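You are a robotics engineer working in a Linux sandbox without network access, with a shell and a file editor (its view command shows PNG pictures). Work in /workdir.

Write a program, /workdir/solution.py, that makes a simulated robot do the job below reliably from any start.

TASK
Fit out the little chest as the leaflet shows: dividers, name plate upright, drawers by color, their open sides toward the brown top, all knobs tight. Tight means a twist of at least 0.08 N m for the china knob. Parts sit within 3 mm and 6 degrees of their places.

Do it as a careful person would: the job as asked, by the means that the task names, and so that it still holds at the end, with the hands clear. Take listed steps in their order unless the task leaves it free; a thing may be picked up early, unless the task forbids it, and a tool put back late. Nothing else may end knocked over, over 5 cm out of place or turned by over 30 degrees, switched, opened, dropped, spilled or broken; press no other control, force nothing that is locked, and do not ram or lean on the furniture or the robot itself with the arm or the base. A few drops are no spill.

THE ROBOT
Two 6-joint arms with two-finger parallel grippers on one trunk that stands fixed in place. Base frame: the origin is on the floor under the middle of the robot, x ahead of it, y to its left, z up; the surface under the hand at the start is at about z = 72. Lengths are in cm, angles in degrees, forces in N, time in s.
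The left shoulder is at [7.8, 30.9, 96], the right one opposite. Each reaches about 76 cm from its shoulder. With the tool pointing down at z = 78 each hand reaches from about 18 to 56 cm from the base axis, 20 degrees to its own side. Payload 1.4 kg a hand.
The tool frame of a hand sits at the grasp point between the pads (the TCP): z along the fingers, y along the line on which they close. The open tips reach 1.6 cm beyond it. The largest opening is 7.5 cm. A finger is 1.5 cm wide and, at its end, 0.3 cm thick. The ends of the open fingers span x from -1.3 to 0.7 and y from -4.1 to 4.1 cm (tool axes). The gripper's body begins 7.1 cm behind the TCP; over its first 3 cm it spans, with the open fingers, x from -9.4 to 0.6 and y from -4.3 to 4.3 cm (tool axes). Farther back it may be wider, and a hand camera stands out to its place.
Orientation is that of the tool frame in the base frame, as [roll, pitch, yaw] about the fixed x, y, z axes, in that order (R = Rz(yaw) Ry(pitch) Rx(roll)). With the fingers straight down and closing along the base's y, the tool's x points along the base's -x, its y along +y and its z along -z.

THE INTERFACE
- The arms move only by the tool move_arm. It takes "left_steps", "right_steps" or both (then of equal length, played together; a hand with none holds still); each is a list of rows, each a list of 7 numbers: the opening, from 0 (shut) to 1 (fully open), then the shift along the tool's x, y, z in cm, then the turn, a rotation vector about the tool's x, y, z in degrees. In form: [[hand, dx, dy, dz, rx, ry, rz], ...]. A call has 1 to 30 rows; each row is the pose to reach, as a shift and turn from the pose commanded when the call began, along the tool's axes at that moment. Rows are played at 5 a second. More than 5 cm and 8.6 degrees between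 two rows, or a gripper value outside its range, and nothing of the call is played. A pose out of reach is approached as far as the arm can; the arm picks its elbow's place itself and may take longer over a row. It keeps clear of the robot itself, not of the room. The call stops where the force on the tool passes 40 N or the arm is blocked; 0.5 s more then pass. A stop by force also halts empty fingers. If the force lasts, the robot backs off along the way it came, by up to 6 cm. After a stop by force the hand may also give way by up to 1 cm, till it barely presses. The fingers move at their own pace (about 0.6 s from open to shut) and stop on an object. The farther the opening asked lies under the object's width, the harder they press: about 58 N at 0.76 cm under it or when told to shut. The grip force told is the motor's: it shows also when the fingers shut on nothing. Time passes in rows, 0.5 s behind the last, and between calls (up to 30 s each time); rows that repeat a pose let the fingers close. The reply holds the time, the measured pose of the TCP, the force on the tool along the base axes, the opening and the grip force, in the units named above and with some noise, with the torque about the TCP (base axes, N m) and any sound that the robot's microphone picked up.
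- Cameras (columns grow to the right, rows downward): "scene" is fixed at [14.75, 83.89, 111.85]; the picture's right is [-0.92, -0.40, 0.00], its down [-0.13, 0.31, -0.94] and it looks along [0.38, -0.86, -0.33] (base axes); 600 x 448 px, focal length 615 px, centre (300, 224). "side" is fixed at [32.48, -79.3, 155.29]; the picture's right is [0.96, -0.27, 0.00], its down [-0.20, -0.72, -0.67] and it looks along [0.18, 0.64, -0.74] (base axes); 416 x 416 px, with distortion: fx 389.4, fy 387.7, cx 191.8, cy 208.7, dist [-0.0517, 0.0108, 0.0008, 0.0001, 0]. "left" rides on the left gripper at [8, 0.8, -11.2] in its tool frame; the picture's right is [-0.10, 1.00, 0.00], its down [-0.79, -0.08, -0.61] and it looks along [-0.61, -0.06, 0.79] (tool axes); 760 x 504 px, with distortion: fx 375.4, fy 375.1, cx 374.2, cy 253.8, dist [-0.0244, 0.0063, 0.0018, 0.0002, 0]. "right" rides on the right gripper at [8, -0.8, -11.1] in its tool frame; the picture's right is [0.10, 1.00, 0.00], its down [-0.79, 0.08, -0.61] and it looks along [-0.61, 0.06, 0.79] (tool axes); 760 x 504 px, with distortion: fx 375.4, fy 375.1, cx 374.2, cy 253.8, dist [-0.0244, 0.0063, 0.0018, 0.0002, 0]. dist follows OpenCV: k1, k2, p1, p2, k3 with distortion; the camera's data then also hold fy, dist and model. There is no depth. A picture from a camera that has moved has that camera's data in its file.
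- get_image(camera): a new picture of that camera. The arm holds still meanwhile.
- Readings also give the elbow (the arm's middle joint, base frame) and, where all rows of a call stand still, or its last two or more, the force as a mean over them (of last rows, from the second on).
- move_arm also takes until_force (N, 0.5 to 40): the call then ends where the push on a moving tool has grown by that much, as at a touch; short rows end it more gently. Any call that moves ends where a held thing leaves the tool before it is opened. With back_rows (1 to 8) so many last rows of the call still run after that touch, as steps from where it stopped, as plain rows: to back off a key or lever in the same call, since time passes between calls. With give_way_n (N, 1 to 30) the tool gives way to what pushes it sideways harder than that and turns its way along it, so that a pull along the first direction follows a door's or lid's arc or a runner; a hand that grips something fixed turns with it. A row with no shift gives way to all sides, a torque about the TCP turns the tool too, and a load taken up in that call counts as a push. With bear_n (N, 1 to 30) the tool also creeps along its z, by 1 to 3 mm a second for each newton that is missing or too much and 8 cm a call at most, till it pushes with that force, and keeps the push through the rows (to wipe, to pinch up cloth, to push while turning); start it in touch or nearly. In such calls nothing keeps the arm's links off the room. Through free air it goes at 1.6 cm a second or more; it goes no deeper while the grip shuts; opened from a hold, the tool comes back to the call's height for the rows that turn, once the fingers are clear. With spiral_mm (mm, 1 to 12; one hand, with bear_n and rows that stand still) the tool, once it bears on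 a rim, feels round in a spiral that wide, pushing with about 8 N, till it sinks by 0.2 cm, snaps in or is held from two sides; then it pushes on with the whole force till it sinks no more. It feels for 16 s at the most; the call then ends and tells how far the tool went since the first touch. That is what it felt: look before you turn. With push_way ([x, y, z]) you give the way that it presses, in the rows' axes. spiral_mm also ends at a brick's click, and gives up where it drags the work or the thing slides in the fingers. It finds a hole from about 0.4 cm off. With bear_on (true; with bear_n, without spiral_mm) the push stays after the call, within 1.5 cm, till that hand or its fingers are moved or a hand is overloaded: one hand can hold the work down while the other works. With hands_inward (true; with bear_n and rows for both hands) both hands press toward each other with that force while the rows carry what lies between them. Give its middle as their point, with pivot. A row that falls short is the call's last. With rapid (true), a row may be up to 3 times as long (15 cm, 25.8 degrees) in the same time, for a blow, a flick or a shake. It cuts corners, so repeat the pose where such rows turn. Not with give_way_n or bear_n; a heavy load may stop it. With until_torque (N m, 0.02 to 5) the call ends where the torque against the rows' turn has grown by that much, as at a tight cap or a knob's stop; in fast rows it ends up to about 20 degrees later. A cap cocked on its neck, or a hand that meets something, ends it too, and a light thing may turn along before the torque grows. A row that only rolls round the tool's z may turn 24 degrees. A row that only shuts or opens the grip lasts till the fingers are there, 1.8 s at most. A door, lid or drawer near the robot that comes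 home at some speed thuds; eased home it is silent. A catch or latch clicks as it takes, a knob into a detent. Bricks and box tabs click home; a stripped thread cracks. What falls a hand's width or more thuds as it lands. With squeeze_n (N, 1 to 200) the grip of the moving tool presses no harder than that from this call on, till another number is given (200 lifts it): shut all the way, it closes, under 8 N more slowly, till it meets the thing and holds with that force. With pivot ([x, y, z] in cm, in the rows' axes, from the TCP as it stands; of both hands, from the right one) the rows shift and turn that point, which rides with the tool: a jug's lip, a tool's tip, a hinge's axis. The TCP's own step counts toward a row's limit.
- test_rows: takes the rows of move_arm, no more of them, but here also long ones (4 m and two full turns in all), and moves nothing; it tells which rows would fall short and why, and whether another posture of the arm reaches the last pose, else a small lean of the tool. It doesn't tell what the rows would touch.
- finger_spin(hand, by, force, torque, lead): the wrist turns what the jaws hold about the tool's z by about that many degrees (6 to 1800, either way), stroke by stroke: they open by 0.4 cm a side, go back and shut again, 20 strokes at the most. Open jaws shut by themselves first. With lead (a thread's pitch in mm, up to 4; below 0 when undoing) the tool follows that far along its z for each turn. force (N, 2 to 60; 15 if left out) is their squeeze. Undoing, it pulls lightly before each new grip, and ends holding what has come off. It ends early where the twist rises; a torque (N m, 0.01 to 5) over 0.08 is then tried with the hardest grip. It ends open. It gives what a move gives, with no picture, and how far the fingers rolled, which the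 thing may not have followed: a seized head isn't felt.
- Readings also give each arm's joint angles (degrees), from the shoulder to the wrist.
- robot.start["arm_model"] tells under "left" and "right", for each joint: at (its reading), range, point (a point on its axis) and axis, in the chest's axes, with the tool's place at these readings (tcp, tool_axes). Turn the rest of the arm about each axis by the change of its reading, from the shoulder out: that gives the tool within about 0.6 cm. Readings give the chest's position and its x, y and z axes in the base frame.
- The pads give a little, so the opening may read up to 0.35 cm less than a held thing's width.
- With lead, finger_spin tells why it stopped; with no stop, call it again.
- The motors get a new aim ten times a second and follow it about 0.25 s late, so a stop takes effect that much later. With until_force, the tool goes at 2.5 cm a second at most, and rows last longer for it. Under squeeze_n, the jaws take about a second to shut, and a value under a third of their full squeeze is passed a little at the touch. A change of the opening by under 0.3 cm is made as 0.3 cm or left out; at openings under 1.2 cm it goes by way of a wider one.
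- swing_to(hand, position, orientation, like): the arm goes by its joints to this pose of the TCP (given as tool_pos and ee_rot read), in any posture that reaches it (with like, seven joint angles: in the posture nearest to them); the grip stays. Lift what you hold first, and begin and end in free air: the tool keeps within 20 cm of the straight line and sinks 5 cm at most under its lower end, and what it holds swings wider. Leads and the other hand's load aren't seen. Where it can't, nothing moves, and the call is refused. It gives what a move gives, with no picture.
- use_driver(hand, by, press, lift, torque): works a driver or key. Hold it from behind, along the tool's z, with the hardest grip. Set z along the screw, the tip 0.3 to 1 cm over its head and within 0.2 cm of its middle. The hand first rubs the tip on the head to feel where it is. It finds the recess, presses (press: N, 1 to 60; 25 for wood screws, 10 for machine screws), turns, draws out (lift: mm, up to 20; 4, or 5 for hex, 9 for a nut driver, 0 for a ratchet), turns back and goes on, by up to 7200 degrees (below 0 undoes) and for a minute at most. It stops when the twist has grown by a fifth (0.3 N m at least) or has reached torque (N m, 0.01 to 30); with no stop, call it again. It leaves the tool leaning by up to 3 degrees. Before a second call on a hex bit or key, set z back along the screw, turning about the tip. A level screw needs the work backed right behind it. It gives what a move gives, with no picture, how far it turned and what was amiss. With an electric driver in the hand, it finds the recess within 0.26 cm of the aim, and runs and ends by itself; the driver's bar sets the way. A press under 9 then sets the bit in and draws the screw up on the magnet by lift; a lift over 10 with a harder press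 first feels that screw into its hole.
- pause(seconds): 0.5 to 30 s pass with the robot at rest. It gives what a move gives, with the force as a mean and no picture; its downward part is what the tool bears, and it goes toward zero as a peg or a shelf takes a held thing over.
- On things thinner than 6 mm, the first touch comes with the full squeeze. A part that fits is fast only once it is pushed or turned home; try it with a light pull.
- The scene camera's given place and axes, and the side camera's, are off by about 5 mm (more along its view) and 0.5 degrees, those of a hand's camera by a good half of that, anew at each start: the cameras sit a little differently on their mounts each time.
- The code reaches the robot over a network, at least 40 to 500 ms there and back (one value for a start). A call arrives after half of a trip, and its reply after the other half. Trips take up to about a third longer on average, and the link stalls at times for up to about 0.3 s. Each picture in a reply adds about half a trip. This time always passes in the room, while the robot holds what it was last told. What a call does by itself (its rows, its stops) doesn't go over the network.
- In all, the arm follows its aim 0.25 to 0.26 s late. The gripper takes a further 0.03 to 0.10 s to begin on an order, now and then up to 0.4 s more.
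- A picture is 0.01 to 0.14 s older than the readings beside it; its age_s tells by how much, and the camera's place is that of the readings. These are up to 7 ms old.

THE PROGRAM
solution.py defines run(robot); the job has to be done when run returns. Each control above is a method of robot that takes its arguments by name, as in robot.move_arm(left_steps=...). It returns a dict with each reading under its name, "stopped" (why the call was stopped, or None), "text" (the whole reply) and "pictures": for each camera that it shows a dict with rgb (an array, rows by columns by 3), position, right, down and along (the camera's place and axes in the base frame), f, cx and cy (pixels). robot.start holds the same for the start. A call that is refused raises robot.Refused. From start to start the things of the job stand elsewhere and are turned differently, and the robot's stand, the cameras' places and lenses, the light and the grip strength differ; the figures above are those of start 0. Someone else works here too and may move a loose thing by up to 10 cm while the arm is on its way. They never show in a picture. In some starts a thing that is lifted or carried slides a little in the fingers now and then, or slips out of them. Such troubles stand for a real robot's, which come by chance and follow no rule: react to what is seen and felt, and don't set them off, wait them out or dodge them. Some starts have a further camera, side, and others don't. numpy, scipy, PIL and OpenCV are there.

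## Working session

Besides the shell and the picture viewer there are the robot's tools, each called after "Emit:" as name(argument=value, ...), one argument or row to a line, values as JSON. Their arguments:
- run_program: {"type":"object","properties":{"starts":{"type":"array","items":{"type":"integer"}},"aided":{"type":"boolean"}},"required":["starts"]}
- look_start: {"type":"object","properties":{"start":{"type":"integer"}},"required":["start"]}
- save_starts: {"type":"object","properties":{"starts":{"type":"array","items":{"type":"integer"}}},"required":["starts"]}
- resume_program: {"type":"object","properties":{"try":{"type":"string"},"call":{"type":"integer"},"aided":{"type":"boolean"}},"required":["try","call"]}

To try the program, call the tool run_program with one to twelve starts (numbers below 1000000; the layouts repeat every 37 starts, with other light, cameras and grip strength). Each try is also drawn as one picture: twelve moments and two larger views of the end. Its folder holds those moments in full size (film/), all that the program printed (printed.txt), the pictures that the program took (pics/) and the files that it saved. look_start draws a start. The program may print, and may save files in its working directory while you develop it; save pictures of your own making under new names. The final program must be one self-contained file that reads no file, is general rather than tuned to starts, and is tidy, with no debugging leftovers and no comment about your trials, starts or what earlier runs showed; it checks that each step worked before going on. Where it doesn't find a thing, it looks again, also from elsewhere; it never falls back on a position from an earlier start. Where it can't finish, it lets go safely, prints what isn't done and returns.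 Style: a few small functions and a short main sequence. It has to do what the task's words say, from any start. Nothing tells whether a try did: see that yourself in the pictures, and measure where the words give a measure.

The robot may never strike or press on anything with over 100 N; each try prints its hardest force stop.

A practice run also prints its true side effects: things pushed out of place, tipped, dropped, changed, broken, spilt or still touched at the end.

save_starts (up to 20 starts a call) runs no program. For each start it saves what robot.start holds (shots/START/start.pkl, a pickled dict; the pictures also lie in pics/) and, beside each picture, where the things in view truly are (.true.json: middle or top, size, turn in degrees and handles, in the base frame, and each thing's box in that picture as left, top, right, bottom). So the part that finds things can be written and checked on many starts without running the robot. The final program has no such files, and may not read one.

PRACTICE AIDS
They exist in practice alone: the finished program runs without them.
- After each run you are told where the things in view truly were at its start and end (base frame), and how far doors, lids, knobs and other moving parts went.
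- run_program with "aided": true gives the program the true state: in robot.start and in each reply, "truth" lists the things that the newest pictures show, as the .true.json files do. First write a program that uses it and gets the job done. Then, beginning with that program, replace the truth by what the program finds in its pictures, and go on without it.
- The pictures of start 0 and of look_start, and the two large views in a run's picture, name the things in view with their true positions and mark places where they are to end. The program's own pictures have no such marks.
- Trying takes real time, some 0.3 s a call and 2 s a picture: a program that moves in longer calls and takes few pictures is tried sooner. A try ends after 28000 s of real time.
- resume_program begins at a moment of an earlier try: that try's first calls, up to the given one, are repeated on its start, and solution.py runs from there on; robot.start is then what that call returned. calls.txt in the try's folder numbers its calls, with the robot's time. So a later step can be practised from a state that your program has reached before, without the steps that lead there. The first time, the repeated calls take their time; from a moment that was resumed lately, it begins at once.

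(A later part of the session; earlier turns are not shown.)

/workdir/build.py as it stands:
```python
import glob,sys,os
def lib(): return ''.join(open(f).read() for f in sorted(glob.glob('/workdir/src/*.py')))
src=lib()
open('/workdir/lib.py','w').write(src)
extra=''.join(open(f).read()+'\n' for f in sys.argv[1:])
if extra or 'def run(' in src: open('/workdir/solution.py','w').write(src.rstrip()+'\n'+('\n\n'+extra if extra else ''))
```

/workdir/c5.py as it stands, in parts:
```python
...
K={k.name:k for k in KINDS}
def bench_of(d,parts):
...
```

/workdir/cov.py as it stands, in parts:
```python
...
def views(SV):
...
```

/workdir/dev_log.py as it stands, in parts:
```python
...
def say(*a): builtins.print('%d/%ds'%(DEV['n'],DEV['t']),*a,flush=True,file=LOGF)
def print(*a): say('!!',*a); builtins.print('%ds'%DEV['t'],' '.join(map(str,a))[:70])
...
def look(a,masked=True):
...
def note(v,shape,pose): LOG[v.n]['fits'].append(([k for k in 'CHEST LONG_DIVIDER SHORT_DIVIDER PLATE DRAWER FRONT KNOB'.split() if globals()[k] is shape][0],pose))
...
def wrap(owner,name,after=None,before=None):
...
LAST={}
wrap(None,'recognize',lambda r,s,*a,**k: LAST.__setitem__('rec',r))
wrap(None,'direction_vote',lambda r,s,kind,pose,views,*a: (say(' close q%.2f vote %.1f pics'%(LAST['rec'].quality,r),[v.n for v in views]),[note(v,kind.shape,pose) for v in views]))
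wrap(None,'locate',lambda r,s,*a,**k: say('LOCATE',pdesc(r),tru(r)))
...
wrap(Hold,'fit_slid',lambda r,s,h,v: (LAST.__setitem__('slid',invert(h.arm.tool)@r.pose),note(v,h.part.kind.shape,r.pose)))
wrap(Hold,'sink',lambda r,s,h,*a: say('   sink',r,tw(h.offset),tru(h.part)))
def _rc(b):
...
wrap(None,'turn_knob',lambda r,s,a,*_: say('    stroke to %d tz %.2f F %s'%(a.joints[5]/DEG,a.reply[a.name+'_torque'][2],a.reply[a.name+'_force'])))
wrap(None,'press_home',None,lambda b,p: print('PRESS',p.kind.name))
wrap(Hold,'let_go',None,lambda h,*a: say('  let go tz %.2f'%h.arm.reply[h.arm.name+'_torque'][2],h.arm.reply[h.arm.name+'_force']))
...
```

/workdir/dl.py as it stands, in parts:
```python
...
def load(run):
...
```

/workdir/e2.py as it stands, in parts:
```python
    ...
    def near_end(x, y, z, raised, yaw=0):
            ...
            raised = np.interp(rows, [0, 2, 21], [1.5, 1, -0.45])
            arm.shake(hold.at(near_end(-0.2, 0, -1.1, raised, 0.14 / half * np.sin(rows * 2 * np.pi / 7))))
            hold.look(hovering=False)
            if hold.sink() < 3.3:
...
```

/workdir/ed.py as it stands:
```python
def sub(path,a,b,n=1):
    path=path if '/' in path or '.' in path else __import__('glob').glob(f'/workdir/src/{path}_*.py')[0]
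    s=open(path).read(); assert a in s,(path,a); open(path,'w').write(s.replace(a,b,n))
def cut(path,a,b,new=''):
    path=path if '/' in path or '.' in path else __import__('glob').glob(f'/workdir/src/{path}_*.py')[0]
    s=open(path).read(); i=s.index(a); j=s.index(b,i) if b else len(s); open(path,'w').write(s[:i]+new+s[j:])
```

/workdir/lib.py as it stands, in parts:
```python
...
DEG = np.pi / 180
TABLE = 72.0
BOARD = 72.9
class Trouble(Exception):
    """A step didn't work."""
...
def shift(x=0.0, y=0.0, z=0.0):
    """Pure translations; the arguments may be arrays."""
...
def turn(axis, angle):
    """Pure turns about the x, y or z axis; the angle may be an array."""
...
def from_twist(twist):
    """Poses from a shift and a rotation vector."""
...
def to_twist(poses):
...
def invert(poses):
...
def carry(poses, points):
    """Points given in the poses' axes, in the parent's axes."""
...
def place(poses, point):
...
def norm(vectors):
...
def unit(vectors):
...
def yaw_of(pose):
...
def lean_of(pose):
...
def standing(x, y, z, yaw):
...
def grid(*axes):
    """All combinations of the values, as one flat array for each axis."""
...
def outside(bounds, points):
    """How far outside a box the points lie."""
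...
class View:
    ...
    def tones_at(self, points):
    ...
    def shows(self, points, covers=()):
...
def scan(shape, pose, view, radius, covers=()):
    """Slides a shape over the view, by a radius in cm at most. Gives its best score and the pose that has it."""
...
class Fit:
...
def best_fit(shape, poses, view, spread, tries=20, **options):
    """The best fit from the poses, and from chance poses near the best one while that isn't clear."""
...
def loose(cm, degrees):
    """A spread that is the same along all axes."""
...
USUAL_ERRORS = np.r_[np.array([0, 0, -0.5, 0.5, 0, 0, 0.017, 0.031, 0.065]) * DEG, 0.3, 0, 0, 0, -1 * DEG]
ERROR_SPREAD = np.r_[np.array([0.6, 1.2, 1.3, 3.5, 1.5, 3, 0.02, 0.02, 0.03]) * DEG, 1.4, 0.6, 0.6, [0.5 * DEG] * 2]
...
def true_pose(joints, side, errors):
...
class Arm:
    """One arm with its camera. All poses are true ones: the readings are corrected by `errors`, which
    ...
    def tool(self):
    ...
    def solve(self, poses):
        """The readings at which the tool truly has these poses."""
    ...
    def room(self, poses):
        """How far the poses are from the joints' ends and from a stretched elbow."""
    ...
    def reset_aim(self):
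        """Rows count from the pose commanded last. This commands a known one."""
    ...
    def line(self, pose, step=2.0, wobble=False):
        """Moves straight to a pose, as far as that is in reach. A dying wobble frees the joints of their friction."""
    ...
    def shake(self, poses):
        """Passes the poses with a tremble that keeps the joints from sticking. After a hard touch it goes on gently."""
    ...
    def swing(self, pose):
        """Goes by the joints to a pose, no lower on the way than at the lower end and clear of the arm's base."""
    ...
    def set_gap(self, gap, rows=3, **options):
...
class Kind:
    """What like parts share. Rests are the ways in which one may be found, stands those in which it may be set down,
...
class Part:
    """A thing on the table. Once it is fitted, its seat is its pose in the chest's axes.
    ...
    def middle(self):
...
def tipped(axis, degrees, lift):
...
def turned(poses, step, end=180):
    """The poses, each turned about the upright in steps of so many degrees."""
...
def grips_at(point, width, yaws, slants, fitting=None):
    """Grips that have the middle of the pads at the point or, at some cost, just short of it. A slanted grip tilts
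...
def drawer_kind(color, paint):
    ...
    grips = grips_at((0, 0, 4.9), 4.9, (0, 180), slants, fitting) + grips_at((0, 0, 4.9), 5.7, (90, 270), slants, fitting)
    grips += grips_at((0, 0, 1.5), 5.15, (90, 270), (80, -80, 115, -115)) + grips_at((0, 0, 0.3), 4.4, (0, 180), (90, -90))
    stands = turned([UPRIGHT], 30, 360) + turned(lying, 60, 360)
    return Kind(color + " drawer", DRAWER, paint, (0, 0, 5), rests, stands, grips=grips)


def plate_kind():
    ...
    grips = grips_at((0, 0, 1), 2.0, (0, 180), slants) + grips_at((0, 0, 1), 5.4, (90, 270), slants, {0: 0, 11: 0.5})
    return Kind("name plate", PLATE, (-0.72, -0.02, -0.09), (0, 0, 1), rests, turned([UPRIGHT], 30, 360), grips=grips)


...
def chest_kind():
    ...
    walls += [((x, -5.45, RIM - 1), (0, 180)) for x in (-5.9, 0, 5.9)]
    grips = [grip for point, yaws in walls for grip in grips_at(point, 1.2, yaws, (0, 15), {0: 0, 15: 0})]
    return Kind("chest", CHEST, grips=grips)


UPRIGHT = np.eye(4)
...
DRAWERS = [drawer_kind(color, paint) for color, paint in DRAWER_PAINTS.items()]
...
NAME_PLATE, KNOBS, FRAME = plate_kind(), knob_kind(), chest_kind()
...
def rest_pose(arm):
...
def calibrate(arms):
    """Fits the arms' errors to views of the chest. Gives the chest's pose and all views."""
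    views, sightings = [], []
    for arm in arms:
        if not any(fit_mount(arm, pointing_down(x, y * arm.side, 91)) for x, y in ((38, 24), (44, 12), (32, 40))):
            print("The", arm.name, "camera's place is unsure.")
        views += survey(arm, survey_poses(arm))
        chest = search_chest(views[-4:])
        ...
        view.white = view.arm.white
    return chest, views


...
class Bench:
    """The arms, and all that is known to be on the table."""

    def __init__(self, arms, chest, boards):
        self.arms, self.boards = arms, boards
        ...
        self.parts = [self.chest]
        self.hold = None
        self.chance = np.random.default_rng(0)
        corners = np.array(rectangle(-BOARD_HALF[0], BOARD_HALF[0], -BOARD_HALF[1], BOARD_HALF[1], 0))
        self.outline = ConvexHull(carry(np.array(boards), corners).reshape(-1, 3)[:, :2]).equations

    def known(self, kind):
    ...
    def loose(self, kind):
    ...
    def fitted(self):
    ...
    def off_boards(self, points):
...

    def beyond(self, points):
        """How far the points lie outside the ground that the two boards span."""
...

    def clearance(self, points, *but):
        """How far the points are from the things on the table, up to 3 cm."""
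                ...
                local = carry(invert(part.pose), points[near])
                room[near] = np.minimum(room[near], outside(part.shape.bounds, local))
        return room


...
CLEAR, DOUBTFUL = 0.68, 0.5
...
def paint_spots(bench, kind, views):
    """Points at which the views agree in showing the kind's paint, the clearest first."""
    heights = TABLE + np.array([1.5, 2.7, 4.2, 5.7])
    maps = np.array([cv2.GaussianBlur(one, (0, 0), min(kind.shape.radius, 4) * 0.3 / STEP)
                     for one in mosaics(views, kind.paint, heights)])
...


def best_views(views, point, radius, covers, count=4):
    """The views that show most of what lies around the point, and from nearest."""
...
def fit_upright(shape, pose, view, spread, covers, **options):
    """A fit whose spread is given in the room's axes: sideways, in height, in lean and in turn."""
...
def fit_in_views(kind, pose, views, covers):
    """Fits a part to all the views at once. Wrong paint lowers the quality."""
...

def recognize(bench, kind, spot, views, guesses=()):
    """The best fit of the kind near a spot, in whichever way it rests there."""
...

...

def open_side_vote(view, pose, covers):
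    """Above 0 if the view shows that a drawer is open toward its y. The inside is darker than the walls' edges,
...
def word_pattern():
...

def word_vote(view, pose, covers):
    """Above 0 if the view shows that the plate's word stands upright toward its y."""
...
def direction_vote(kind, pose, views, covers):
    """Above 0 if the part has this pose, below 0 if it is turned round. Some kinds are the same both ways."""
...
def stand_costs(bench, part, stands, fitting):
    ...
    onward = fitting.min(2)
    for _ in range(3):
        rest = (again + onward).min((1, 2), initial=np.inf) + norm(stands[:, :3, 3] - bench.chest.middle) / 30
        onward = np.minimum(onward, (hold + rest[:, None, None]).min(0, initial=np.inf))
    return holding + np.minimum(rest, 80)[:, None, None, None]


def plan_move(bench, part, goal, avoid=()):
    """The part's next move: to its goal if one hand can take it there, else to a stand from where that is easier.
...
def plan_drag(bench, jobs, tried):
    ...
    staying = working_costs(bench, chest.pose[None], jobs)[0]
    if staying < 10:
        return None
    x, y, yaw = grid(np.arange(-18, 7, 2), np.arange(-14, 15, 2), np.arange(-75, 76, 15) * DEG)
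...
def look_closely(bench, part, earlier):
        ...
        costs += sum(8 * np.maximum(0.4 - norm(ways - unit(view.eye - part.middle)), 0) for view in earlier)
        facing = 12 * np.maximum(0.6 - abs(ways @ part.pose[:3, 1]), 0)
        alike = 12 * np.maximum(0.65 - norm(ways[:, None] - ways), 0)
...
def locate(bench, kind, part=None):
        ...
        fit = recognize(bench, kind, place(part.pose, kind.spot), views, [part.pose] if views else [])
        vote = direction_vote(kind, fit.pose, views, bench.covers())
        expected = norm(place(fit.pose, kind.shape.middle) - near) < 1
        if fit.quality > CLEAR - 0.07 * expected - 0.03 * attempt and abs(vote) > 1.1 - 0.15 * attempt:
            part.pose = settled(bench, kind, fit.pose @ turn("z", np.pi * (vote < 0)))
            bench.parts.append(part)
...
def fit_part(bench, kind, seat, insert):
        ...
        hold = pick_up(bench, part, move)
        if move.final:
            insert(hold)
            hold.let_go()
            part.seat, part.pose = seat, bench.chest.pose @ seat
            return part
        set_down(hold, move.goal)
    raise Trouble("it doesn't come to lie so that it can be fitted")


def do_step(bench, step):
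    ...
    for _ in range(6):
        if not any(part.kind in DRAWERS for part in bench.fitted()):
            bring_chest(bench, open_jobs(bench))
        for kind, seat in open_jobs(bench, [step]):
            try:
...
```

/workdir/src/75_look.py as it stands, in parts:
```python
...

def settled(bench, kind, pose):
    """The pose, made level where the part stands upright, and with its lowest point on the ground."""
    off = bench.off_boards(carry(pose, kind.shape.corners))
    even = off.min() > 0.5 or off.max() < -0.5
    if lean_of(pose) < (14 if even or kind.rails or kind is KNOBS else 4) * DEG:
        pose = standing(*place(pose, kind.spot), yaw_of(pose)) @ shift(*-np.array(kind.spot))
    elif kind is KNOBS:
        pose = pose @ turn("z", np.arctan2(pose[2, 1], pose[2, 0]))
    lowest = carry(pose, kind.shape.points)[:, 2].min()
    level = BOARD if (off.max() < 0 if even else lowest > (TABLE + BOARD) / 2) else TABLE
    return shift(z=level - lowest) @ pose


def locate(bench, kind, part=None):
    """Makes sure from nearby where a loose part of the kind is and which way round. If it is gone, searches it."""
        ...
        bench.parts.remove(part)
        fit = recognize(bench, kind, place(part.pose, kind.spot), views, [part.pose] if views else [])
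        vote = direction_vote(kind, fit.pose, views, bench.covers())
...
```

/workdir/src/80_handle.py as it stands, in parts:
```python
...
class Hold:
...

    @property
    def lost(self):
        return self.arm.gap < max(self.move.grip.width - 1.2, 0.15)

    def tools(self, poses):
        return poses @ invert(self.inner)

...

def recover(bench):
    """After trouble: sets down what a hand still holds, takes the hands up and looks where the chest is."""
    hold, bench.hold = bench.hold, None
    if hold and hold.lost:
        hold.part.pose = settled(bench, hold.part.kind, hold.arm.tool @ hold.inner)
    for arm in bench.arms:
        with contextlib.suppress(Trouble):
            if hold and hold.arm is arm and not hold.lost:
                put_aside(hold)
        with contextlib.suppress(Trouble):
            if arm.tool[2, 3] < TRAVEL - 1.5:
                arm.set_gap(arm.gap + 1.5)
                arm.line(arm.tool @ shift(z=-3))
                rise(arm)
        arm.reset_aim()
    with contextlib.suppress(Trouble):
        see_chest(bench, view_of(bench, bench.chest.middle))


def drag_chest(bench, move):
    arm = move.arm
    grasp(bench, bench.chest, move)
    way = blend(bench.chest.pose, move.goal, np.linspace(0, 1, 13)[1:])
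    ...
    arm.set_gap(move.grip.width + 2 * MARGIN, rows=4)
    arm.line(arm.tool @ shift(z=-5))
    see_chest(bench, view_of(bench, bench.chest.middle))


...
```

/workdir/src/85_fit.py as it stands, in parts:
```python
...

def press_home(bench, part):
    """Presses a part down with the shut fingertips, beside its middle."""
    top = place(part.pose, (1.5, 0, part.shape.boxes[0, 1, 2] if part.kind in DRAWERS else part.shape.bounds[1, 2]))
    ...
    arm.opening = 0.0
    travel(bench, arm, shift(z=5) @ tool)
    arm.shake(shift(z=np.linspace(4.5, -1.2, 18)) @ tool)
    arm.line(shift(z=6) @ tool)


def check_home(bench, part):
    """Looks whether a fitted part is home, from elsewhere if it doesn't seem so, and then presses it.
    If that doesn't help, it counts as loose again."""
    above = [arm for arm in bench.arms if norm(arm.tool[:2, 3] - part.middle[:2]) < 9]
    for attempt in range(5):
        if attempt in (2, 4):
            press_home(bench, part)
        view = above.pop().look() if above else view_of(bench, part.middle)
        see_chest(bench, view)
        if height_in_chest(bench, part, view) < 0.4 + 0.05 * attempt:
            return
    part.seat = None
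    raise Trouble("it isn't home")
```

```bash
cd /workdir && cat > e3.py <<'E'
from ed import *
sub('85','''            arm.shake(hold.at(near_end(-0.2, 0, -1.1, raised, 0.14 / half * np.sin(rows * 2 * np.pi / 7))))
''','''            swaying = 0.14 / half * np.sin(rows * 2 * np.pi / 7)
            arm.shake(hold.at(near_end(-0.2, -hold.drift[1], -1.1, raised, swaying)))
''')
cut('80','def recover(bench):','def drag_chest(','''def recover(bench):
    """After trouble: sets down what a hand still holds, takes the hands up and looks where the chest is."""
    hold, bench.hold = bench.hold, None
    if hold and hold.lost:
        pose = hold.arm.tool @ hold.inner
        hold.part.pose = standing(*pose[:2, 3], bench.level(pose[:3, 3]), yaw_of(pose))
        bench.strayed.add(hold.part.kind)
    for arm in bench.arms:
        with contextlib.suppress(Trouble):
            if hold and hold.arm is arm and not hold.lost:
                arm.line(shift(z=3) @ arm.tool)
                set_down(hold)
        with contextlib.suppress(Trouble):
            if arm.tool[2, 3] < TRAVEL - 1.5:
                arm.set_gap(arm.gap + 1.5)
                arm.line(arm.tool @ shift(z=-3))
                rise(arm)
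        arm.reset_aim()
    find_chest(bench)


''')
sub('80','''    arm.line(arm.tool @ shift(z=-5))
    see_chest(bench, view_of(bench, bench.chest.middle))
''','''    arm.line(arm.tool @ shift(z=-5))
    find_chest(bench)
''')
s=open('src/75_look.py').read().rstrip()+'''


def find_chest(bench):
    """Looks where the chest is, and round about if it doesn't show there."""
    for target in bench.chest.middle + [(0, 0, 0), *circle(0, 0, 0, 7, 6)]:
        with contextlib.suppress(Trouble):
            if see_chest(bench, view_of(bench, target)) > 0.6:
                return


'''
open('src/75_look.py','w').write(s)
# bench
sub('55','''    """The arms, and all that is known to be on the table."""
''','''    """The arms, and all that is known to be on the table.
    A part of one of the `strayed` kinds may lie in any way, and on the chest too."""
''')
sub('55','''        self.hold = None
''','''        self.hold = None
        self.strayed = set()
''')
sub('55','''    def beyond(self, points):''','''    def ground(self, kind, point):
        """The height on which a loose part of the kind would lie at the point."""
        x, y, _ = place(invert(self.chest.pose), point)
        on_chest = kind in self.strayed and abs(x) < 9.8 and -6 < y < 9.1
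        return TABLE + RIM + 0.7 if on_chest else self.level(point)

    def beyond(self, points):''')
sub('55','''                room[near] = np.minimum(room[near], outside(part.shape.bounds, local))
''','''                for box in [part.shape.bounds] if part.seat is None else part.shape.boxes:
                    room[near] = np.minimum(room[near], outside(box, local))
''')
# finding
sub('60','''    heights = TABLE + np.array([1.5, 2.7, 4.2, 5.7])
''','''    heights = TABLE + np.array([1.5, 2.7, 4.2, 5.7] + [7.3, 9, 10.6] * (kind in bench.strayed))
''')
cut('60','def recognize(','def open_side_vote(','''def recognize(bench, kind, spot, views, rests, guesses=()):
    """The best fit of the kind near a spot, in whichever of the ways it rests there."""
    covers, shape = bench.covers(), kind.resting
    poses = [shift(*spot[:2] - place(rest, kind.spot)[:2], bench.ground(kind, spot)) @ rest for rest in rests]
    firsts = list(guesses)
    for view in views[:2]:
        scans = sorted((scan(shape, pose, view, shape.radius * 0.7, covers) for pose in poses), key=lambda one: -one[0])
        fits = [fit_upright(shape, pose, view, (1, 0.4, 8, 8), covers) for _, pose in scans[:8 + len(rests) // 100]]
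        firsts += [fit.pose for fit in sorted(fits, key=lambda fit: -fit.evidence)[:3]]
    fits = [fit_in_views(kind, pose, views, covers) for pose in firsts]
    leans = lean_of(np.array([*rests, *guesses]))
    fits = [fit for fit in fits if vacant(bench, kind, place(fit.pose, shape.middle))
            and abs(lean_of(fit.pose) - leans).min() < 14 * DEG]
    return max(fits, key=lambda fit: fit.evidence, default=Fit(poses[0], 0.0, 0))


def vacant(bench, kind, point):
    """Whether a loose part of the kind can be at the point, as no known thing is."""
    ground = bench.ground(kind, point)
    return point[2] > ground - 2 and bench.clearance(np.array([[*point[:2], ground + 1.5]]))[0] > 0.1


def any_rests(shape):
    """Poses on the ground that are turned every way."""
    poses = from_twist(np.c_[np.zeros((1500, 3)), Rotation.random(1500, 0).as_rotvec()])
    return shift(z=-carry(poses, shape.points)[..., 2].min(1)) @ poses


def find_parts(bench, kind, views):
    """Adds the missing parts of a kind to the bench, as far as the views show them."""
    spots = [spot for spot in paint_spots(bench, kind, views)[:30] if vacant(bench, kind, spot)]
    tries, doubtful = [(spot, kind.rests) for spot in spots], []
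    if kind in bench.strayed and kind.shape in (DRAWER, PLATE):
        tries += [(spot, any_rests(kind.shape)) for spot in spots[:3]]
    for spot, rests in tries:
        while len(bench.known(kind)) < kind.count and vacant(bench, kind, spot):
            fit = recognize(bench, kind, spot, best_views(views, spot, kind.shape.radius, bench.covers()), rests)
            if fit.quality < CLEAR + 0.05:
                doubtful += [fit] if fit.quality > DOUBTFUL else []
                break
            bench.parts.append(Part(kind, fit.pose))
    for fit in sorted(doubtful, key=lambda fit: -fit.evidence):
        if len(bench.known(kind)) < kind.count and vacant(bench, kind, place(fit.pose, kind.shape.middle)):
            bench.parts.append(Part(kind, fit.pose))


''')
sub('75','''views, [part.pose] if views else [])''','''views, kind.rests, [part.pose] if views else [])''')
cut('75','def settled(','def locate(','''def settled(bench, kind, pose):
    """The pose, made level where the part stands upright, and with its lowest point on the ground if it is near that."""
    off = bench.off_boards(carry(pose, kind.shape.corners))
    even = off.min() > 0.5 or off.max() < -0.5
    if lean_of(pose) < (14 if even or kind.rails or kind is KNOBS else 4) * DEG:
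        pose = standing(*place(pose, kind.spot), yaw_of(pose)) @ shift(*-np.array(kind.spot))
    elif kind is KNOBS:
        pose = pose @ turn("z", np.arctan2(pose[2, 1], pose[2, 0]))
    lowest = carry(pose, kind.shape.points)[:, 2].min()
    level = BOARD if (off.max() < 0 if even else lowest > (TABLE + BOARD) / 2) else TABLE
    return shift(z=level - lowest) @ pose if lowest < level + 2 else pose


''')
# check_home, fit_part, do_step
cut('85','def check_home(','','''def check_home(bench, part):
    """Looks whether a fitted part is home, from elsewhere if it doesn't seem so, and then presses it.
    If that doesn't help, or if it lies on top of the chest, it counts as loose again."""
    above = [arm for arm in bench.arms if norm(arm.tool[:2, 3] - part.middle[:2]) < 9]
    for attempt in range(5):
        view = above.pop().look() if above else view_of(bench, part.middle)
        see_chest(bench, view)
        height = height_in_chest(bench, part, view)
        if height < 0.4 + 0.05 * attempt:
            return
        if attempt % 2 and height < 3.6:
            press_home(bench, part, height)
    part.seat, part.pose = None, part.pose @ shift(z=np.nan_to_num(height))
    raise Trouble("it isn't home")


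''')
sub('85','''def press_home(bench, part):
    """Presses a part down with the shut fingertips, beside its middle."""''','''def press_home(bench, part, height):
    """Presses a part down from a height with the shut fingertips, beside its middle."""''')
sub('85','''    travel(bench, arm, shift(z=5) @ tool)
    arm.shake(shift(z=np.linspace(4.5, -1.2, 18)) @ tool)
''','''    travel(bench, arm, shift(z=5.5) @ tool)
    arm.shake(shift(z=np.linspace(height + 1.5, max(height - 2.8, -1.2), 18)) @ tool)
''')
sub('90','''        if move.final:
            insert(hold)
            hold.let_go()
''','''        if move.final:
            try:
                insert(hold)
            except Trouble:
                if not hold.fell_home:
                    raise
            hold.let_go()
''')
sub('80','''    def tools(self, poses):''','''    @property
    def fell_home(self):
        """Whether a drawer has slipped out right over its cell."""
        return self.lost and self.part.kind in DRAWERS and norm(self.offset[:2, 3]) < 1

    def tools(self, poses):''')
sub('90','''        if not any(part.kind in DRAWERS for part in bench.fitted()):
            bring_chest(bench, open_jobs(bench))
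''','''        bring_chest(bench, open_jobs(bench))
''')
sub('90','''                recover(bench)
''','''                bench.strayed.add(kind)
                recover(bench)
''')
sub('70','''    if staying < 10:
''','''    if staying < (np.inf if any(part.kind in DRAWERS for part in bench.fitted()) else 10):
''')
E
python e3.py && python build.py dev_log.py && cat > t7.py <<'E'
from c5 import *
d=load('040_start129')
kind=K['yellow drawer']
for idx in ([168,169],[205,206],[220,221],[227,228]):
    V=[view_of(d,d['log'][i]) for i in idx]
    for v,i in zip(V,idx): v.white=d['white'][d['log'][i]['h']]
    b=bench_of(d,[p for p in d['log'][idx[0]]['parts'] if p[0]!='yellow drawer']); b.strayed.add(kind); t=time.time()
    find_parts(b,kind,V)
    for p in b.known(kind):
        f=recognize(Bench([],b.chest.pose,b.boards),kind,place(p.pose,kind.spot),V,kind.rests,[p.pose])
        print(idx,p.middle,round(lean_of(p.pose)/DEG),round(yaw_of(p.pose)/DEG),'q',f.quality,direction_vote(kind,f.pose,V,b.covers(p)),'%.0fs'%(time.time()-t))
E
python t7.py
```

```text
[168, 169] [50.65 21.54 75.4 ] 41 -75 q 0.7690169683054695 -2.0 13s
[205, 206] [50.67 21.46 75.36] 42 -75 q 0.8322915318881071 -2.4873273937890494 12s
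[220, 221] [50.61 21.75 75.65] 42 105 q 0.6030797042556493 1.9214218644225753 9s
[227, 228] [50.52 21.61 75.62] 43 -74 q 0.6787744999331904 -1.6826226341353534 36s
```

```bash
cd /workdir && cat > e4.py <<'E'
from ed import *
sub('45','''    grips += grips_at((0, 0, 1.5), 5.15, (90, 270), (80, -80, 115, -115)) + grips_at((0, 0, 0.3), 4.4, (0, 180), (90, -90))
''','''    grips += grips_at((0, 0, 1.5), 5.15, (90, 270), (80, -80, 115, -115, 140, -140))
    grips += grips_at((0, 0, 0.3), 4.4, (0, 180), (90, -90, 135, -135))
''')
sub('45','''    grips = [grip for point, yaws in walls for grip in grips_at(point, 1.2, yaws, (0, 15), {0: 0, 15: 0})]
''','''    grips = [grip for point, yaws in walls for grip in grips_at(point, 1.2, yaws, (0, 15), {0: 0, 15: 0})]
    grips += grips_at((0, 8.72, 6.25), 0.85, (0, 180), [0], {0: 20})
''')
E
python e4.py; python build.py dev_log.py; cat >> c5.py <<'E'
def arms_of(d):
    arms=[]
    for h in ('right','left'):
        a=Arm.__new__(Arm); a.name=h; a.side=1 if h=='left' else -1; a.errors,a.mount,a.read_mount=d['arms'][h]; a.failed=[]; a.white=d['white'][h]
        a.joints=a.aim=a.solve(rest_pose(a)); arms.append(a)
    return arms
def mdesc(m):
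    g=m.grip.pose; return '%s w%.1f slant%d lean%d room%d -> %s %s l%d'%(m.arm.name,m.grip.width,round(np.arccos(np.clip(-g[2,2],-1,1))/DEG),round(to_twist(invert(m.part@g)@m.tool)[3]/DEG),m.arm.room(m.tool)/DEG,'SEAT' if m.final else 'stand',m.goal[:2,3].round(1),lean_of(m.goal)/DEG)
def chain(b,p,seat):
    out=[]; pose=p.pose
    try:
        for _ in range(5):
            m=plan_move(b,p,b.chest.pose@seat); out.append(mdesc(m)); p.pose=m.goal
            if m.final: break
    except Trouble as e: out.append('FAIL')
    p.pose=pose; return ' | '.join(out)
E
cat > t8.py <<'E'
from c5 import *
d=load('040_start129'); kind=K['yellow drawer']; idx=[168,169]
V=[view_of(d,d['log'][i]) for i in idx]
for v,i in zip(V,idx): v.white=d['white'][d['log'][i]['h']]
b=bench_of(d,[p for p in d['log'][idx[0]]['parts'] if p[0]!='yellow drawer']); b.strayed.add(kind); b.arms=arms_of(d)
find_parts(b,kind,V); p=b.known(kind)[0]; p.pose=settled(b,kind,p.pose@turn('z',np.pi)); seat=dict(open_jobs(None))[kind]
t=time.time(); print(chain(b,p,seat),time.time()-t)
rng=np.random.default_rng(1)
for name,rest in (('down x',tipped('x',157,5.8)),('down y',tipped('y',160,5.9)),('on chest',shift(z=7)),('lying on chest',tipped('x',87,9))):
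    for k in range(3):
        xy=rng.uniform([30,25],[58,45]) if 'down' in name else b.chest.pose[:2,3]+rng.uniform(-4,4,2)
        p.pose=standing(*xy,b.level(np.r_[xy,0]),rng.uniform(0,6.28))@rest; print(name,xy,chain(b,p,seat))
kn=b.loose(KNOBS)[0]; seat=STEPS[4].jobs[0][1]
for k in range(4):
    kn.pose=b.chest.pose@standing(2.95,rng.uniform(-4,4),6.12,rng.uniform(0,6.28))@tipped('y',74,.7); print('knob on chest',chain(b,kn,seat))
E
python t8.py
```

```text
left w5.7 slant20 lean0 room37 -> stand [54.  20.5] l0 | left w5.7 slant0 lean0 room15 -> SEAT [42.1  7.4] l0 3.0250275135040283
down x [44.33 44.01] left w5.2 slant140 lean0 room21 -> stand [50.5 38. ] l87 | left w5.7 slant45 lean15 room16 -> stand [54.  13.5] l0 | left w5.7 slant0 lean0 room11 -> SEAT [42.1  7.4] l0
down x [56.56 31.24] left w4.4 slant135 lean0 room46 -> stand [54. 38.] l87 | left w4.4 slant90 lean0 room10 -> stand [54.  34.5] l87 | left w4.9 slant43 lean0 room31 -> stand [54.  13.5] l0 | left w4.9 slant0 lean0 room11 -> SEAT [42.1  7.4] l0
down x [53.18 33.18] left w5.2 slant115 lean0 room25 -> stand [54. 38.] l87 | left w5.7 slant43 lean0 room16 -> stand [54.  13.5] l0 | left w5.7 slant0 lean0 room11 -> SEAT [42.1  7.4] l0
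down y [30.77 40.07] left w5.2 slant140 lean0 room37 -> stand [50.5 38. ] l87 | left w5.7 slant45 lean15 room16 -> stand [54.  13.5] l0 | left w5.7 slant0 lean0 room11 -> SEAT [42.1  7.4] l0
down y [39.23 40.77] left w4.4 slant135 lean0 room24 -> stand [54. 38.] l87 | left w4.4 slant90 lean0 room10 -> stand [54.  34.5] l87 | left w4.9 slant43 lean0 room31 -> stand [54.  20.5] l0 | left w4.9 slant0 lean0 room15 -> SEAT [42.1  7.4] l0
down y [42.7  27.68] left w4.4 slant135 lean0 room48 -> stand [54. 38.] l87 | left w4.4 slant90 lean0 room10 -> stand [54.  34.5] l87 | left w4.9 slant43 lean0 room31 -> stand [54.  20.5] l0 | left w4.9 slant0 lean0 room15 -> SEAT [42.1  7.4] l0
on chest [37.21  5.22] left w4.9 slant0 lean0 room29 -> SEAT [42.1  7.4] l0
on chest [37.82  7.  ] left w4.9 slant0 lean0 room28 -> SEAT [42.1  7.4] l0
on chest [43.27  8.92] left w5.7 slant0 lean0 room22 -> SEAT [42.1  7.4] l0
lying on chest [37.79  4.41] right w5.7 slant43 lean0 room49 -> stand [57.5 -7.5] l0 | right w4.9 slant22 lean0 room11 -> SEAT [42.1  7.4] l0
lying on chest [39.71  4.05] left w5.7 slant43 lean0 room30 -> stand [54.  13.5] l0 | left w5.7 slant0 lean0 room11 -> SEAT [42.1  7.4] l0
lying on chest [41.79  8.02] left w5.7 slant45 lean-8 room25 -> stand [54.  13.5] l0 | left w5.7 slant0 lean0 room11 -> SEAT [42.1  7.4] l0
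knob on chest FAIL
knob on chest FAIL
knob on chest FAIL
knob on chest FAIL
```

```bash
cd /workdir && sed -i 's/^kn=b.loose/b.parts.remove(p); kn=b.loose/; s/for k in range(3):/for k in range(0):/' t8.py && python t8.py; grep -r "left the tool\|slipped" runs/*/printed.txt runs/*/log.txt runs/*/calls.txt | grep -v "  stop:" | cut -c1-130 | sort -u -t: -k1,1 | head -30; ls runs | wc -l; grep -l "fitted out" runs/*/log.txt | wc -l
```

```text
left w5.7 slant20 lean0 room37 -> stand [54.  20.5] l0 | left w5.7 slant0 lean0 room15 -> SEAT [42.1  7.4] l0 2.684253454208374
knob on chest right w2.3 slant33 lean0 room42 -> stand [40.  -7.5] l0 | left w2.3 slant11 lean0 room16 -> SEAT [41.5 13.3] l0
knob on chest right w2.3 slant33 lean0 room46 -> stand [40.  -7.5] l0 | left w2.3 slant11 lean0 room16 -> SEAT [41.5 13.3] l0
knob on chest left w2.3 slant42 lean0 room23 -> stand [54. 10.] l0 | left w2.3 slant11 lean0 room11 -> SEAT [41.5 13.3] l0
knob on chest left w2.3 slant42 lean0 room27 -> stand [54. 10.] l0 | left w2.3 slant11 lean0 room11 -> SEAT [41.5 13.3] l0
runs/024_start26/printed.txt:turn q 0.94 mv [ 0.03 -0.09 -0.38] tcp [-0.03  0.17  3.53] roll -55 [] [-0.1, -0.5, -0.3] [-0.01, -0.
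runs/031_start11/printed.txt:knob: stopped in row 5 (left hand): the held thing left the tool; the commanded pose is now the measu
runs/031_start13/printed.txt:knob: stopped in row 1 (right hand): the held thing left the tool; the commanded pose is now the meas
runs/038_start100/log.txt:475/862s !! teal drawer: stopped in row 3 (left hand): the held thing left the tool; the commanded pose 
runs/038_start102/log.txt:479/937s !! pink drawer: stopped in row 3 (left hand): the held thing left the tool; the commanded pose 
runs/039_start89/log.txt:477/894s !! grey drawer: stopped in row 4 (left hand): the held thing left the tool; the commanded pose i
runs/040_start129/log.txt:590/1239s !! yellow drawer: stopped in row 3 (left hand): the held thing left the tool; the commanded po
runs/040_start134/log.txt:451/886s !! yellow drawer: stopped in row 3 (left hand): the held thing left the tool; the commanded pos
106
22
```

```bash
cd /workdir && cat > t9.py <<'E'
from c5 import *
import glob
for run in sorted(glob.glob('runs/040*'))[int(sys.argv[1])::2]:
    d=load(run[5:]); arms={a.name:a for a in arms_of(d)}; chest=d['cps'][0]['parts'][0][1]; M=[]
    E=[e for e in d['log'] if e['parts'] is None and e['masked']]
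    for e in E[7:14]+E[21:28]:
        v=view_of(d,e); f=best_fit(CHEST,[chest],v,loose(3,6),5,reaches=(12,8,5,3,2))
        if f.quality>.75: M.append(norm((f.pose-chest)[:3,3]))
    print(run,len(M),np.sort(M)[-4:],[round(abs((a.errors-USUAL_ERRORS)/ERROR_SPREAD).max(),1) for a in arms.values()])
E
python t9.py 0 & python t9.py 1; wait
```

```text
runs/040_start119 14 [0.14 0.14 0.18 0.26] [np.float64(0.9), np.float64(1.3)]
runs/040_start127 14 [0.14 0.16 0.21 0.26] [np.float64(1.5), np.float64(1.9)]
runs/040_start129 14 [0.17 0.17 0.19 0.27] [np.float64(1.8), np.float64(1.9)]
runs/040_start132 14 [0.09 0.12 0.14 0.26] [np.float64(1.5), np.float64(1.6)]
runs/040_start134 14 [0.15 0.18 0.18 0.39] [np.float64(1.5), np.float64(1.4)]
runs/040_start114 14 [0.18 0.25 0.26 0.28] [np.float64(1.4), np.float64(1.0)]
runs/040_start120 10 [0.11 0.11 0.11 0.19] [np.float64(1.8), np.float64(2.0)]
runs/040_start128 14 [0.12 0.13 0.15 0.18] [np.float64(0.5), np.float64(1.2)]
runs/040_start130 13 [0.13 0.15 0.16 0.31] [np.float64(1.5), np.float64(1.1)]
runs/040_start133 14 [0.19 0.27 0.29 0.32] [np.float64(0.9), np.float64(1.4)]
```

```bash
cd /workdir && cat > e5.py <<'E'
from ed import *
cut('60','def word_vote(','','''def word_area(view, pose, covers):
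    """The shades where a plate's word would be, less the mean of each line, and how well that place shows, from 0 to 1."""
    y, x = grid(np.arange(11.5, -12, -1) * 0.05, np.arange(-37.5, 38) * 0.05)
    points = carry(pose, np.c_[x, y, np.ones_like(x)])
    shades = view.tones_at(points)[:, 0].reshape(24, 76)
    faced = unit(place(invert(pose), view.eye))[2] > 0.35
    return shades - shades.mean(1, keepdims=True), view.shows(points, covers).mean() * faced


def word_vote(view, pose, covers):
    """Above 0 if the view shows that the plate's word stands upright toward its y."""
    shades, shown = word_area(view, pose, covers)
    upright, reverse = (cv2.matchTemplate(one.copy(), word_pattern(), cv2.TM_CCOEFF_NORMED).max()
                        for one in (shades, shades[::-1, ::-1]))
    return 5 * (upright - reverse) * shown


def right_way_round(bench, kind, pose, views):
    """The pose, turned round or over if the views show that, and how clearly they show it."""
    vote, covers = {DRAWER: open_side_vote, PLATE: word_vote}.get(kind.shape), bench.covers()
    if vote is None:
        return pose, np.inf
    sights = [(view, fit_upright(kind.shape, pose, view, (0.3, 0.2, 2, 2), covers).pose, covers) for view in views]
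    if kind is NAME_PLATE and kind in bench.strayed:
        contrasts = [shades[:, 8:-8].std() for shades, shown in itertools.starmap(word_area, sights) if shown > 0.9]
        if max(contrasts, default=1) < 0.07:
            return pose @ tipped("x", 180, 1), np.inf
    total = sum(itertools.starmap(vote, sights))
    return pose @ turn("z", np.pi * (total < 0)), abs(total)


''')
sub('75','''        vote = direction_vote(kind, fit.pose, views, bench.covers())
''','''        pose, vote = right_way_round(bench, kind, fit.pose, views)
''')
sub('75','''and abs(vote) > 1.1 - 0.15 * attempt:
            part.pose = settled(bench, kind, fit.pose @ turn("z", np.pi * (vote < 0)))''','''and vote > 1.1 - 0.15 * attempt:
            part.pose = settled(bench, kind, pose)''')
sub('75','''abs(ways @ part.pose[:3, 1])''','''abs(ways @ part.pose[:3, 2 if part.kind is NAME_PLATE else 1])''')
sub('45','''    return Kind("name plate", PLATE, (-0.72, -0.02, -0.09), (0, 0, 1), rests, turned([UPRIGHT], 30, 360), grips=grips)
''','''    grips += grips_at((0, 0, 1), 5.4, (90, 270), (45, -45)) + grips_at((0, 0, 0), 5.4, (90, 270), (135, -135))
    stands = turned([UPRIGHT], 30, 360) + turned([tipped("x", 90, 1), tipped("x", -90, 1)], 60, 360)
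    return Kind("name plate", PLATE, (-0.72, -0.02, -0.09), (0, 0, 1), rests, stands, grips=grips)
''')
sub('50','''    """Fits the arms' errors to views of the chest. Gives the chest's pose and all views."""
    views, sightings = [], []
    for arm in arms:
''','''    """Fits the arms' errors to views of the chest. Gives the chest's pose, all views, and whether they agree."""
    views, sightings = [], []
    for arm in arms:
        arm.errors = USUAL_ERRORS
        arm.swing(rest_pose(arm))
    for arm in arms:
''')
sub('50','''    return chest, views
''','''    misses = [norm((true_pose(joints, arm.side, arm.errors) @ local - chest)[:3, 3]) for arm, joints, local in sightings]
    likely = all((abs(arm.errors - USUAL_ERRORS) < 3.5 * ERROR_SPREAD).all() for arm in arms)
    return chest, views, likely and len(misses) > 6 and sorted(misses)[-2] < 0.6
''')
sub('90','''    for arm in arms:
        arm.swing(rest_pose(arm))
    chest, views = calibrate(arms)
''','''    for _ in range(3):
        chest, views, agreeing = calibrate(arms)
        if agreeing:
            break
''')
sub('dev_log.py',"""wrap(None,'direction_vote',lambda r,s,kind,pose,views,*a: (say(' close q%.2f vote %.1f pics'%(LAST['rec'].quality,r),[v.n for v in views]),[note(v,kind.shape,pose) for v in views]))""",
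"""wrap(None,'right_way_round',lambda r,s,b,kind,pose,views: (say(' close q%.2f vote %.1f pics'%(LAST['rec'].quality,r[1]),[v.n for v in views]),[note(v,kind.shape,pose) for v in views]))
wrap(None,'calibrate',lambda r,s,*a: r[2] or print('CALIBRATION again'))""")
sub('dev_log.py',"say('   sink',r,tw","say('   sink',tw")
sub('dev_log.py',"lambda b,p: print('PRESS',p.kind.name)","lambda b,p,h: print('PRESS',p.kind.name,round(h,2))")
E
python e5.py && python build.py dev_log.py && cat > inject.py <<'E'
# development only: drops parts on purpose to test the recovery
MAXT=16
_rng=np.random.default_rng(); DROPS={}
def _plan():
    DROPS.update({'name plate':_rng.choice(['lift','mid','seat']),DRAWERS[_rng.integers(3)].name:_rng.choice(['mid','near','seat']),
      DRAWERS[3+_rng.integers(3)].name:_rng.choice(['lift','near','seat']),'knob':_rng.choice(['mid','near','seat'])})
_plan()
_hover=Hold.hover
def hover(h,offset):
    w=DROPS.pop(h.part.kind.name,None); a=h.arm
    if w is None: return _hover(h,offset)
    print('INJECT',h.part.kind.name,w)
    if w=='seat': _hover(h,offset)
    else:
        [park(o) for o in h.bench.arms if o is not a]
        goal=a.solve(overhead(a,h.at(offset))); d=norm((a.tool-h.at(offset))[:2,3])
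        f={'lift':.05,'mid':.45,'near':1-5/max(d,6)}[w]
        a.swing(true_pose(a.aim+f*(goal-a.aim),a.side,a.errors)@turn('y',_rng.uniform(-25,25)*DEG))
    a.set_gap(a.gap+2); a.line(shift(z=3)@a.tool); a.set_gap(0,rows=5)
    raise Trouble('dropped on purpose')
Hold.hover=hover
STEPS[4].jobs[2:]=[]
E
cat > t10.py <<'E'
from c5 import *
d=load('040_start129'); b=bench_of(d,d['cps'][4]['parts']); b.arms=arms_of(d); p=b.loose(NAME_PLATE)[0]; seat=STEPS[2].jobs[0][1]
rng=np.random.default_rng(1); t=time.time(); print(chain(b,p,seat),time.time()-t)
for name,rest in (('flip',tipped('x',180,1)),('edge',tipped('x',90,1))):
    for k in range(4):
        xy=rng.uniform([28,-30],[42,-10]); p.pose=standing(*xy,b.level(np.r_[xy,0]),rng.uniform(0,6.28))@rest; print(name,xy,chain(b,p,seat))
E
python t10.py
```

```text
right w2.0 slant15 lean0 room40 -> stand [40.  -7.5] l0 | left w5.4 slant0 lean0 room9 -> SEAT [47.   8.1] l0 1.4815971851348877
flip [ 35.17 -10.99] right w5.4 slant135 lean0 room33 -> stand [ 43.5 -25. ] l90 | right w5.4 slant45 lean0 room19 -> stand [ 43.5 -25. ] l0 | right w2.0 slant15 lean0 room22 -> stand [40.  -7.5] l0 | left w5.4 slant0 lean0 room9 -> SEAT [47.   8.1] l0
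flip [ 41.28 -23.76] right w5.4 slant135 lean0 room41 -> stand [ 43.5 -25. ] l90 | right w5.4 slant45 lean0 room19 -> stand [ 43.5 -25. ] l0 | right w2.0 slant15 lean0 room22 -> stand [40.  -7.5] l0 | left w5.4 slant0 lean0 room9 -> SEAT [47.   8.1] l0
flip [ 39.59 -21.82] right w5.4 slant135 lean-8 room20 -> stand [ 43.5 -25. ] l90 | right w5.4 slant45 lean0 room19 -> stand [40.  -7.5] l0 | left w5.4 slant0 lean0 room9 -> SEAT [47.   8.1] l0
flip [ 28.39 -14.93] right w5.4 slant135 lean0 room26 -> stand [ 43.5 -25. ] l90 | right w5.4 slant45 lean0 room19 -> stand [ 43.5 -25. ] l0 | right w2.0 slant15 lean0 room22 -> stand [40.  -7.5] l0 | left w5.4 slant0 lean0 room9 -> SEAT [47.   8.1] l0
edge [ 32.62 -14.23] FAIL
edge [ 34.35 -27.32] right w5.4 slant135 lean0 room22 -> stand [ 43.5 -25. ] l90 | right w5.4 slant45 lean0 room19 -> stand [40.  -7.5] l0 | left w5.4 slant0 lean0 room9 -> SEAT [47.   8.1] l0
edge [ 30.85 -24.75] FAIL
edge [ 31.93 -20.3 ] right w5.4 slant45 lean0 room30 -> stand [ 43.5 -25. ] l0 | right w2.0 slant15 lean0 room25 -> stand [40.  -7.5] l0 | left w5.4 slant0 lean0 room9 -> SEAT [47.   8.1] l0
```

```bash
cd /workdir && python - <<'E'
from ed import *
sub('45','''    grips += grips_at((0, 0, 1), 5.4, (90, 270), (45, -45)) + grips_at((0, 0, 0), 5.4, (90, 270), (135, -135))
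''','''    for height, slant in ((1, 45), (0.5, 90), (0, 135)):
        grips += grips_at((0, 0, height), 5.4, (90, 270), (slant, -slant))
''')
E
rm -rf src_bak5; cp -r src src_bak5; python build.py dev_log.py inject.py && python -c "import solution; print(solution.DROPS)" && cat > names.py <<'E'
import ast,builtins,sys,re
src=open('lib.py').read(); t=ast.parse(src)
defs=set(dir(builtins))
for n in ast.walk(t):
    if isinstance(n,(ast.FunctionDef,ast.ClassDef)): defs.add(n.name)
    elif isinstance(n,ast.Name) and isinstance(n.ctx,ast.Store): defs.add(n.id)
    elif isinstance(n,ast.arg): defs.add(n.arg)
    elif isinstance(n,ast.alias): defs.add(n.asname or n.name)
    elif isinstance(n,ast.ExceptHandler) and n.name: defs.add(n.name)
print('undefined',{n.id for n in ast.walk(t) if isinstance(n,ast.Name) and n.id not in defs})
print('unused',[d for d in defs-set(dir(builtins)) if len(re.findall(r'\b%s\b'%re.escape(d),src))<2])
print('long',[(i+1,len(l)) for i,l in enumerate(src.split('\n')) if len(l)>125], len(src.split('\n')))
E
python names.py
```

```text
{'name plate': np.str_('lift'), 'yellow drawer': np.str_('near'), 'pink drawer': np.str_('near'), 'knob': np.str_('near')}
undefined set()
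unused ['run']
long [(110, 127), (278, 126)] 2157
```

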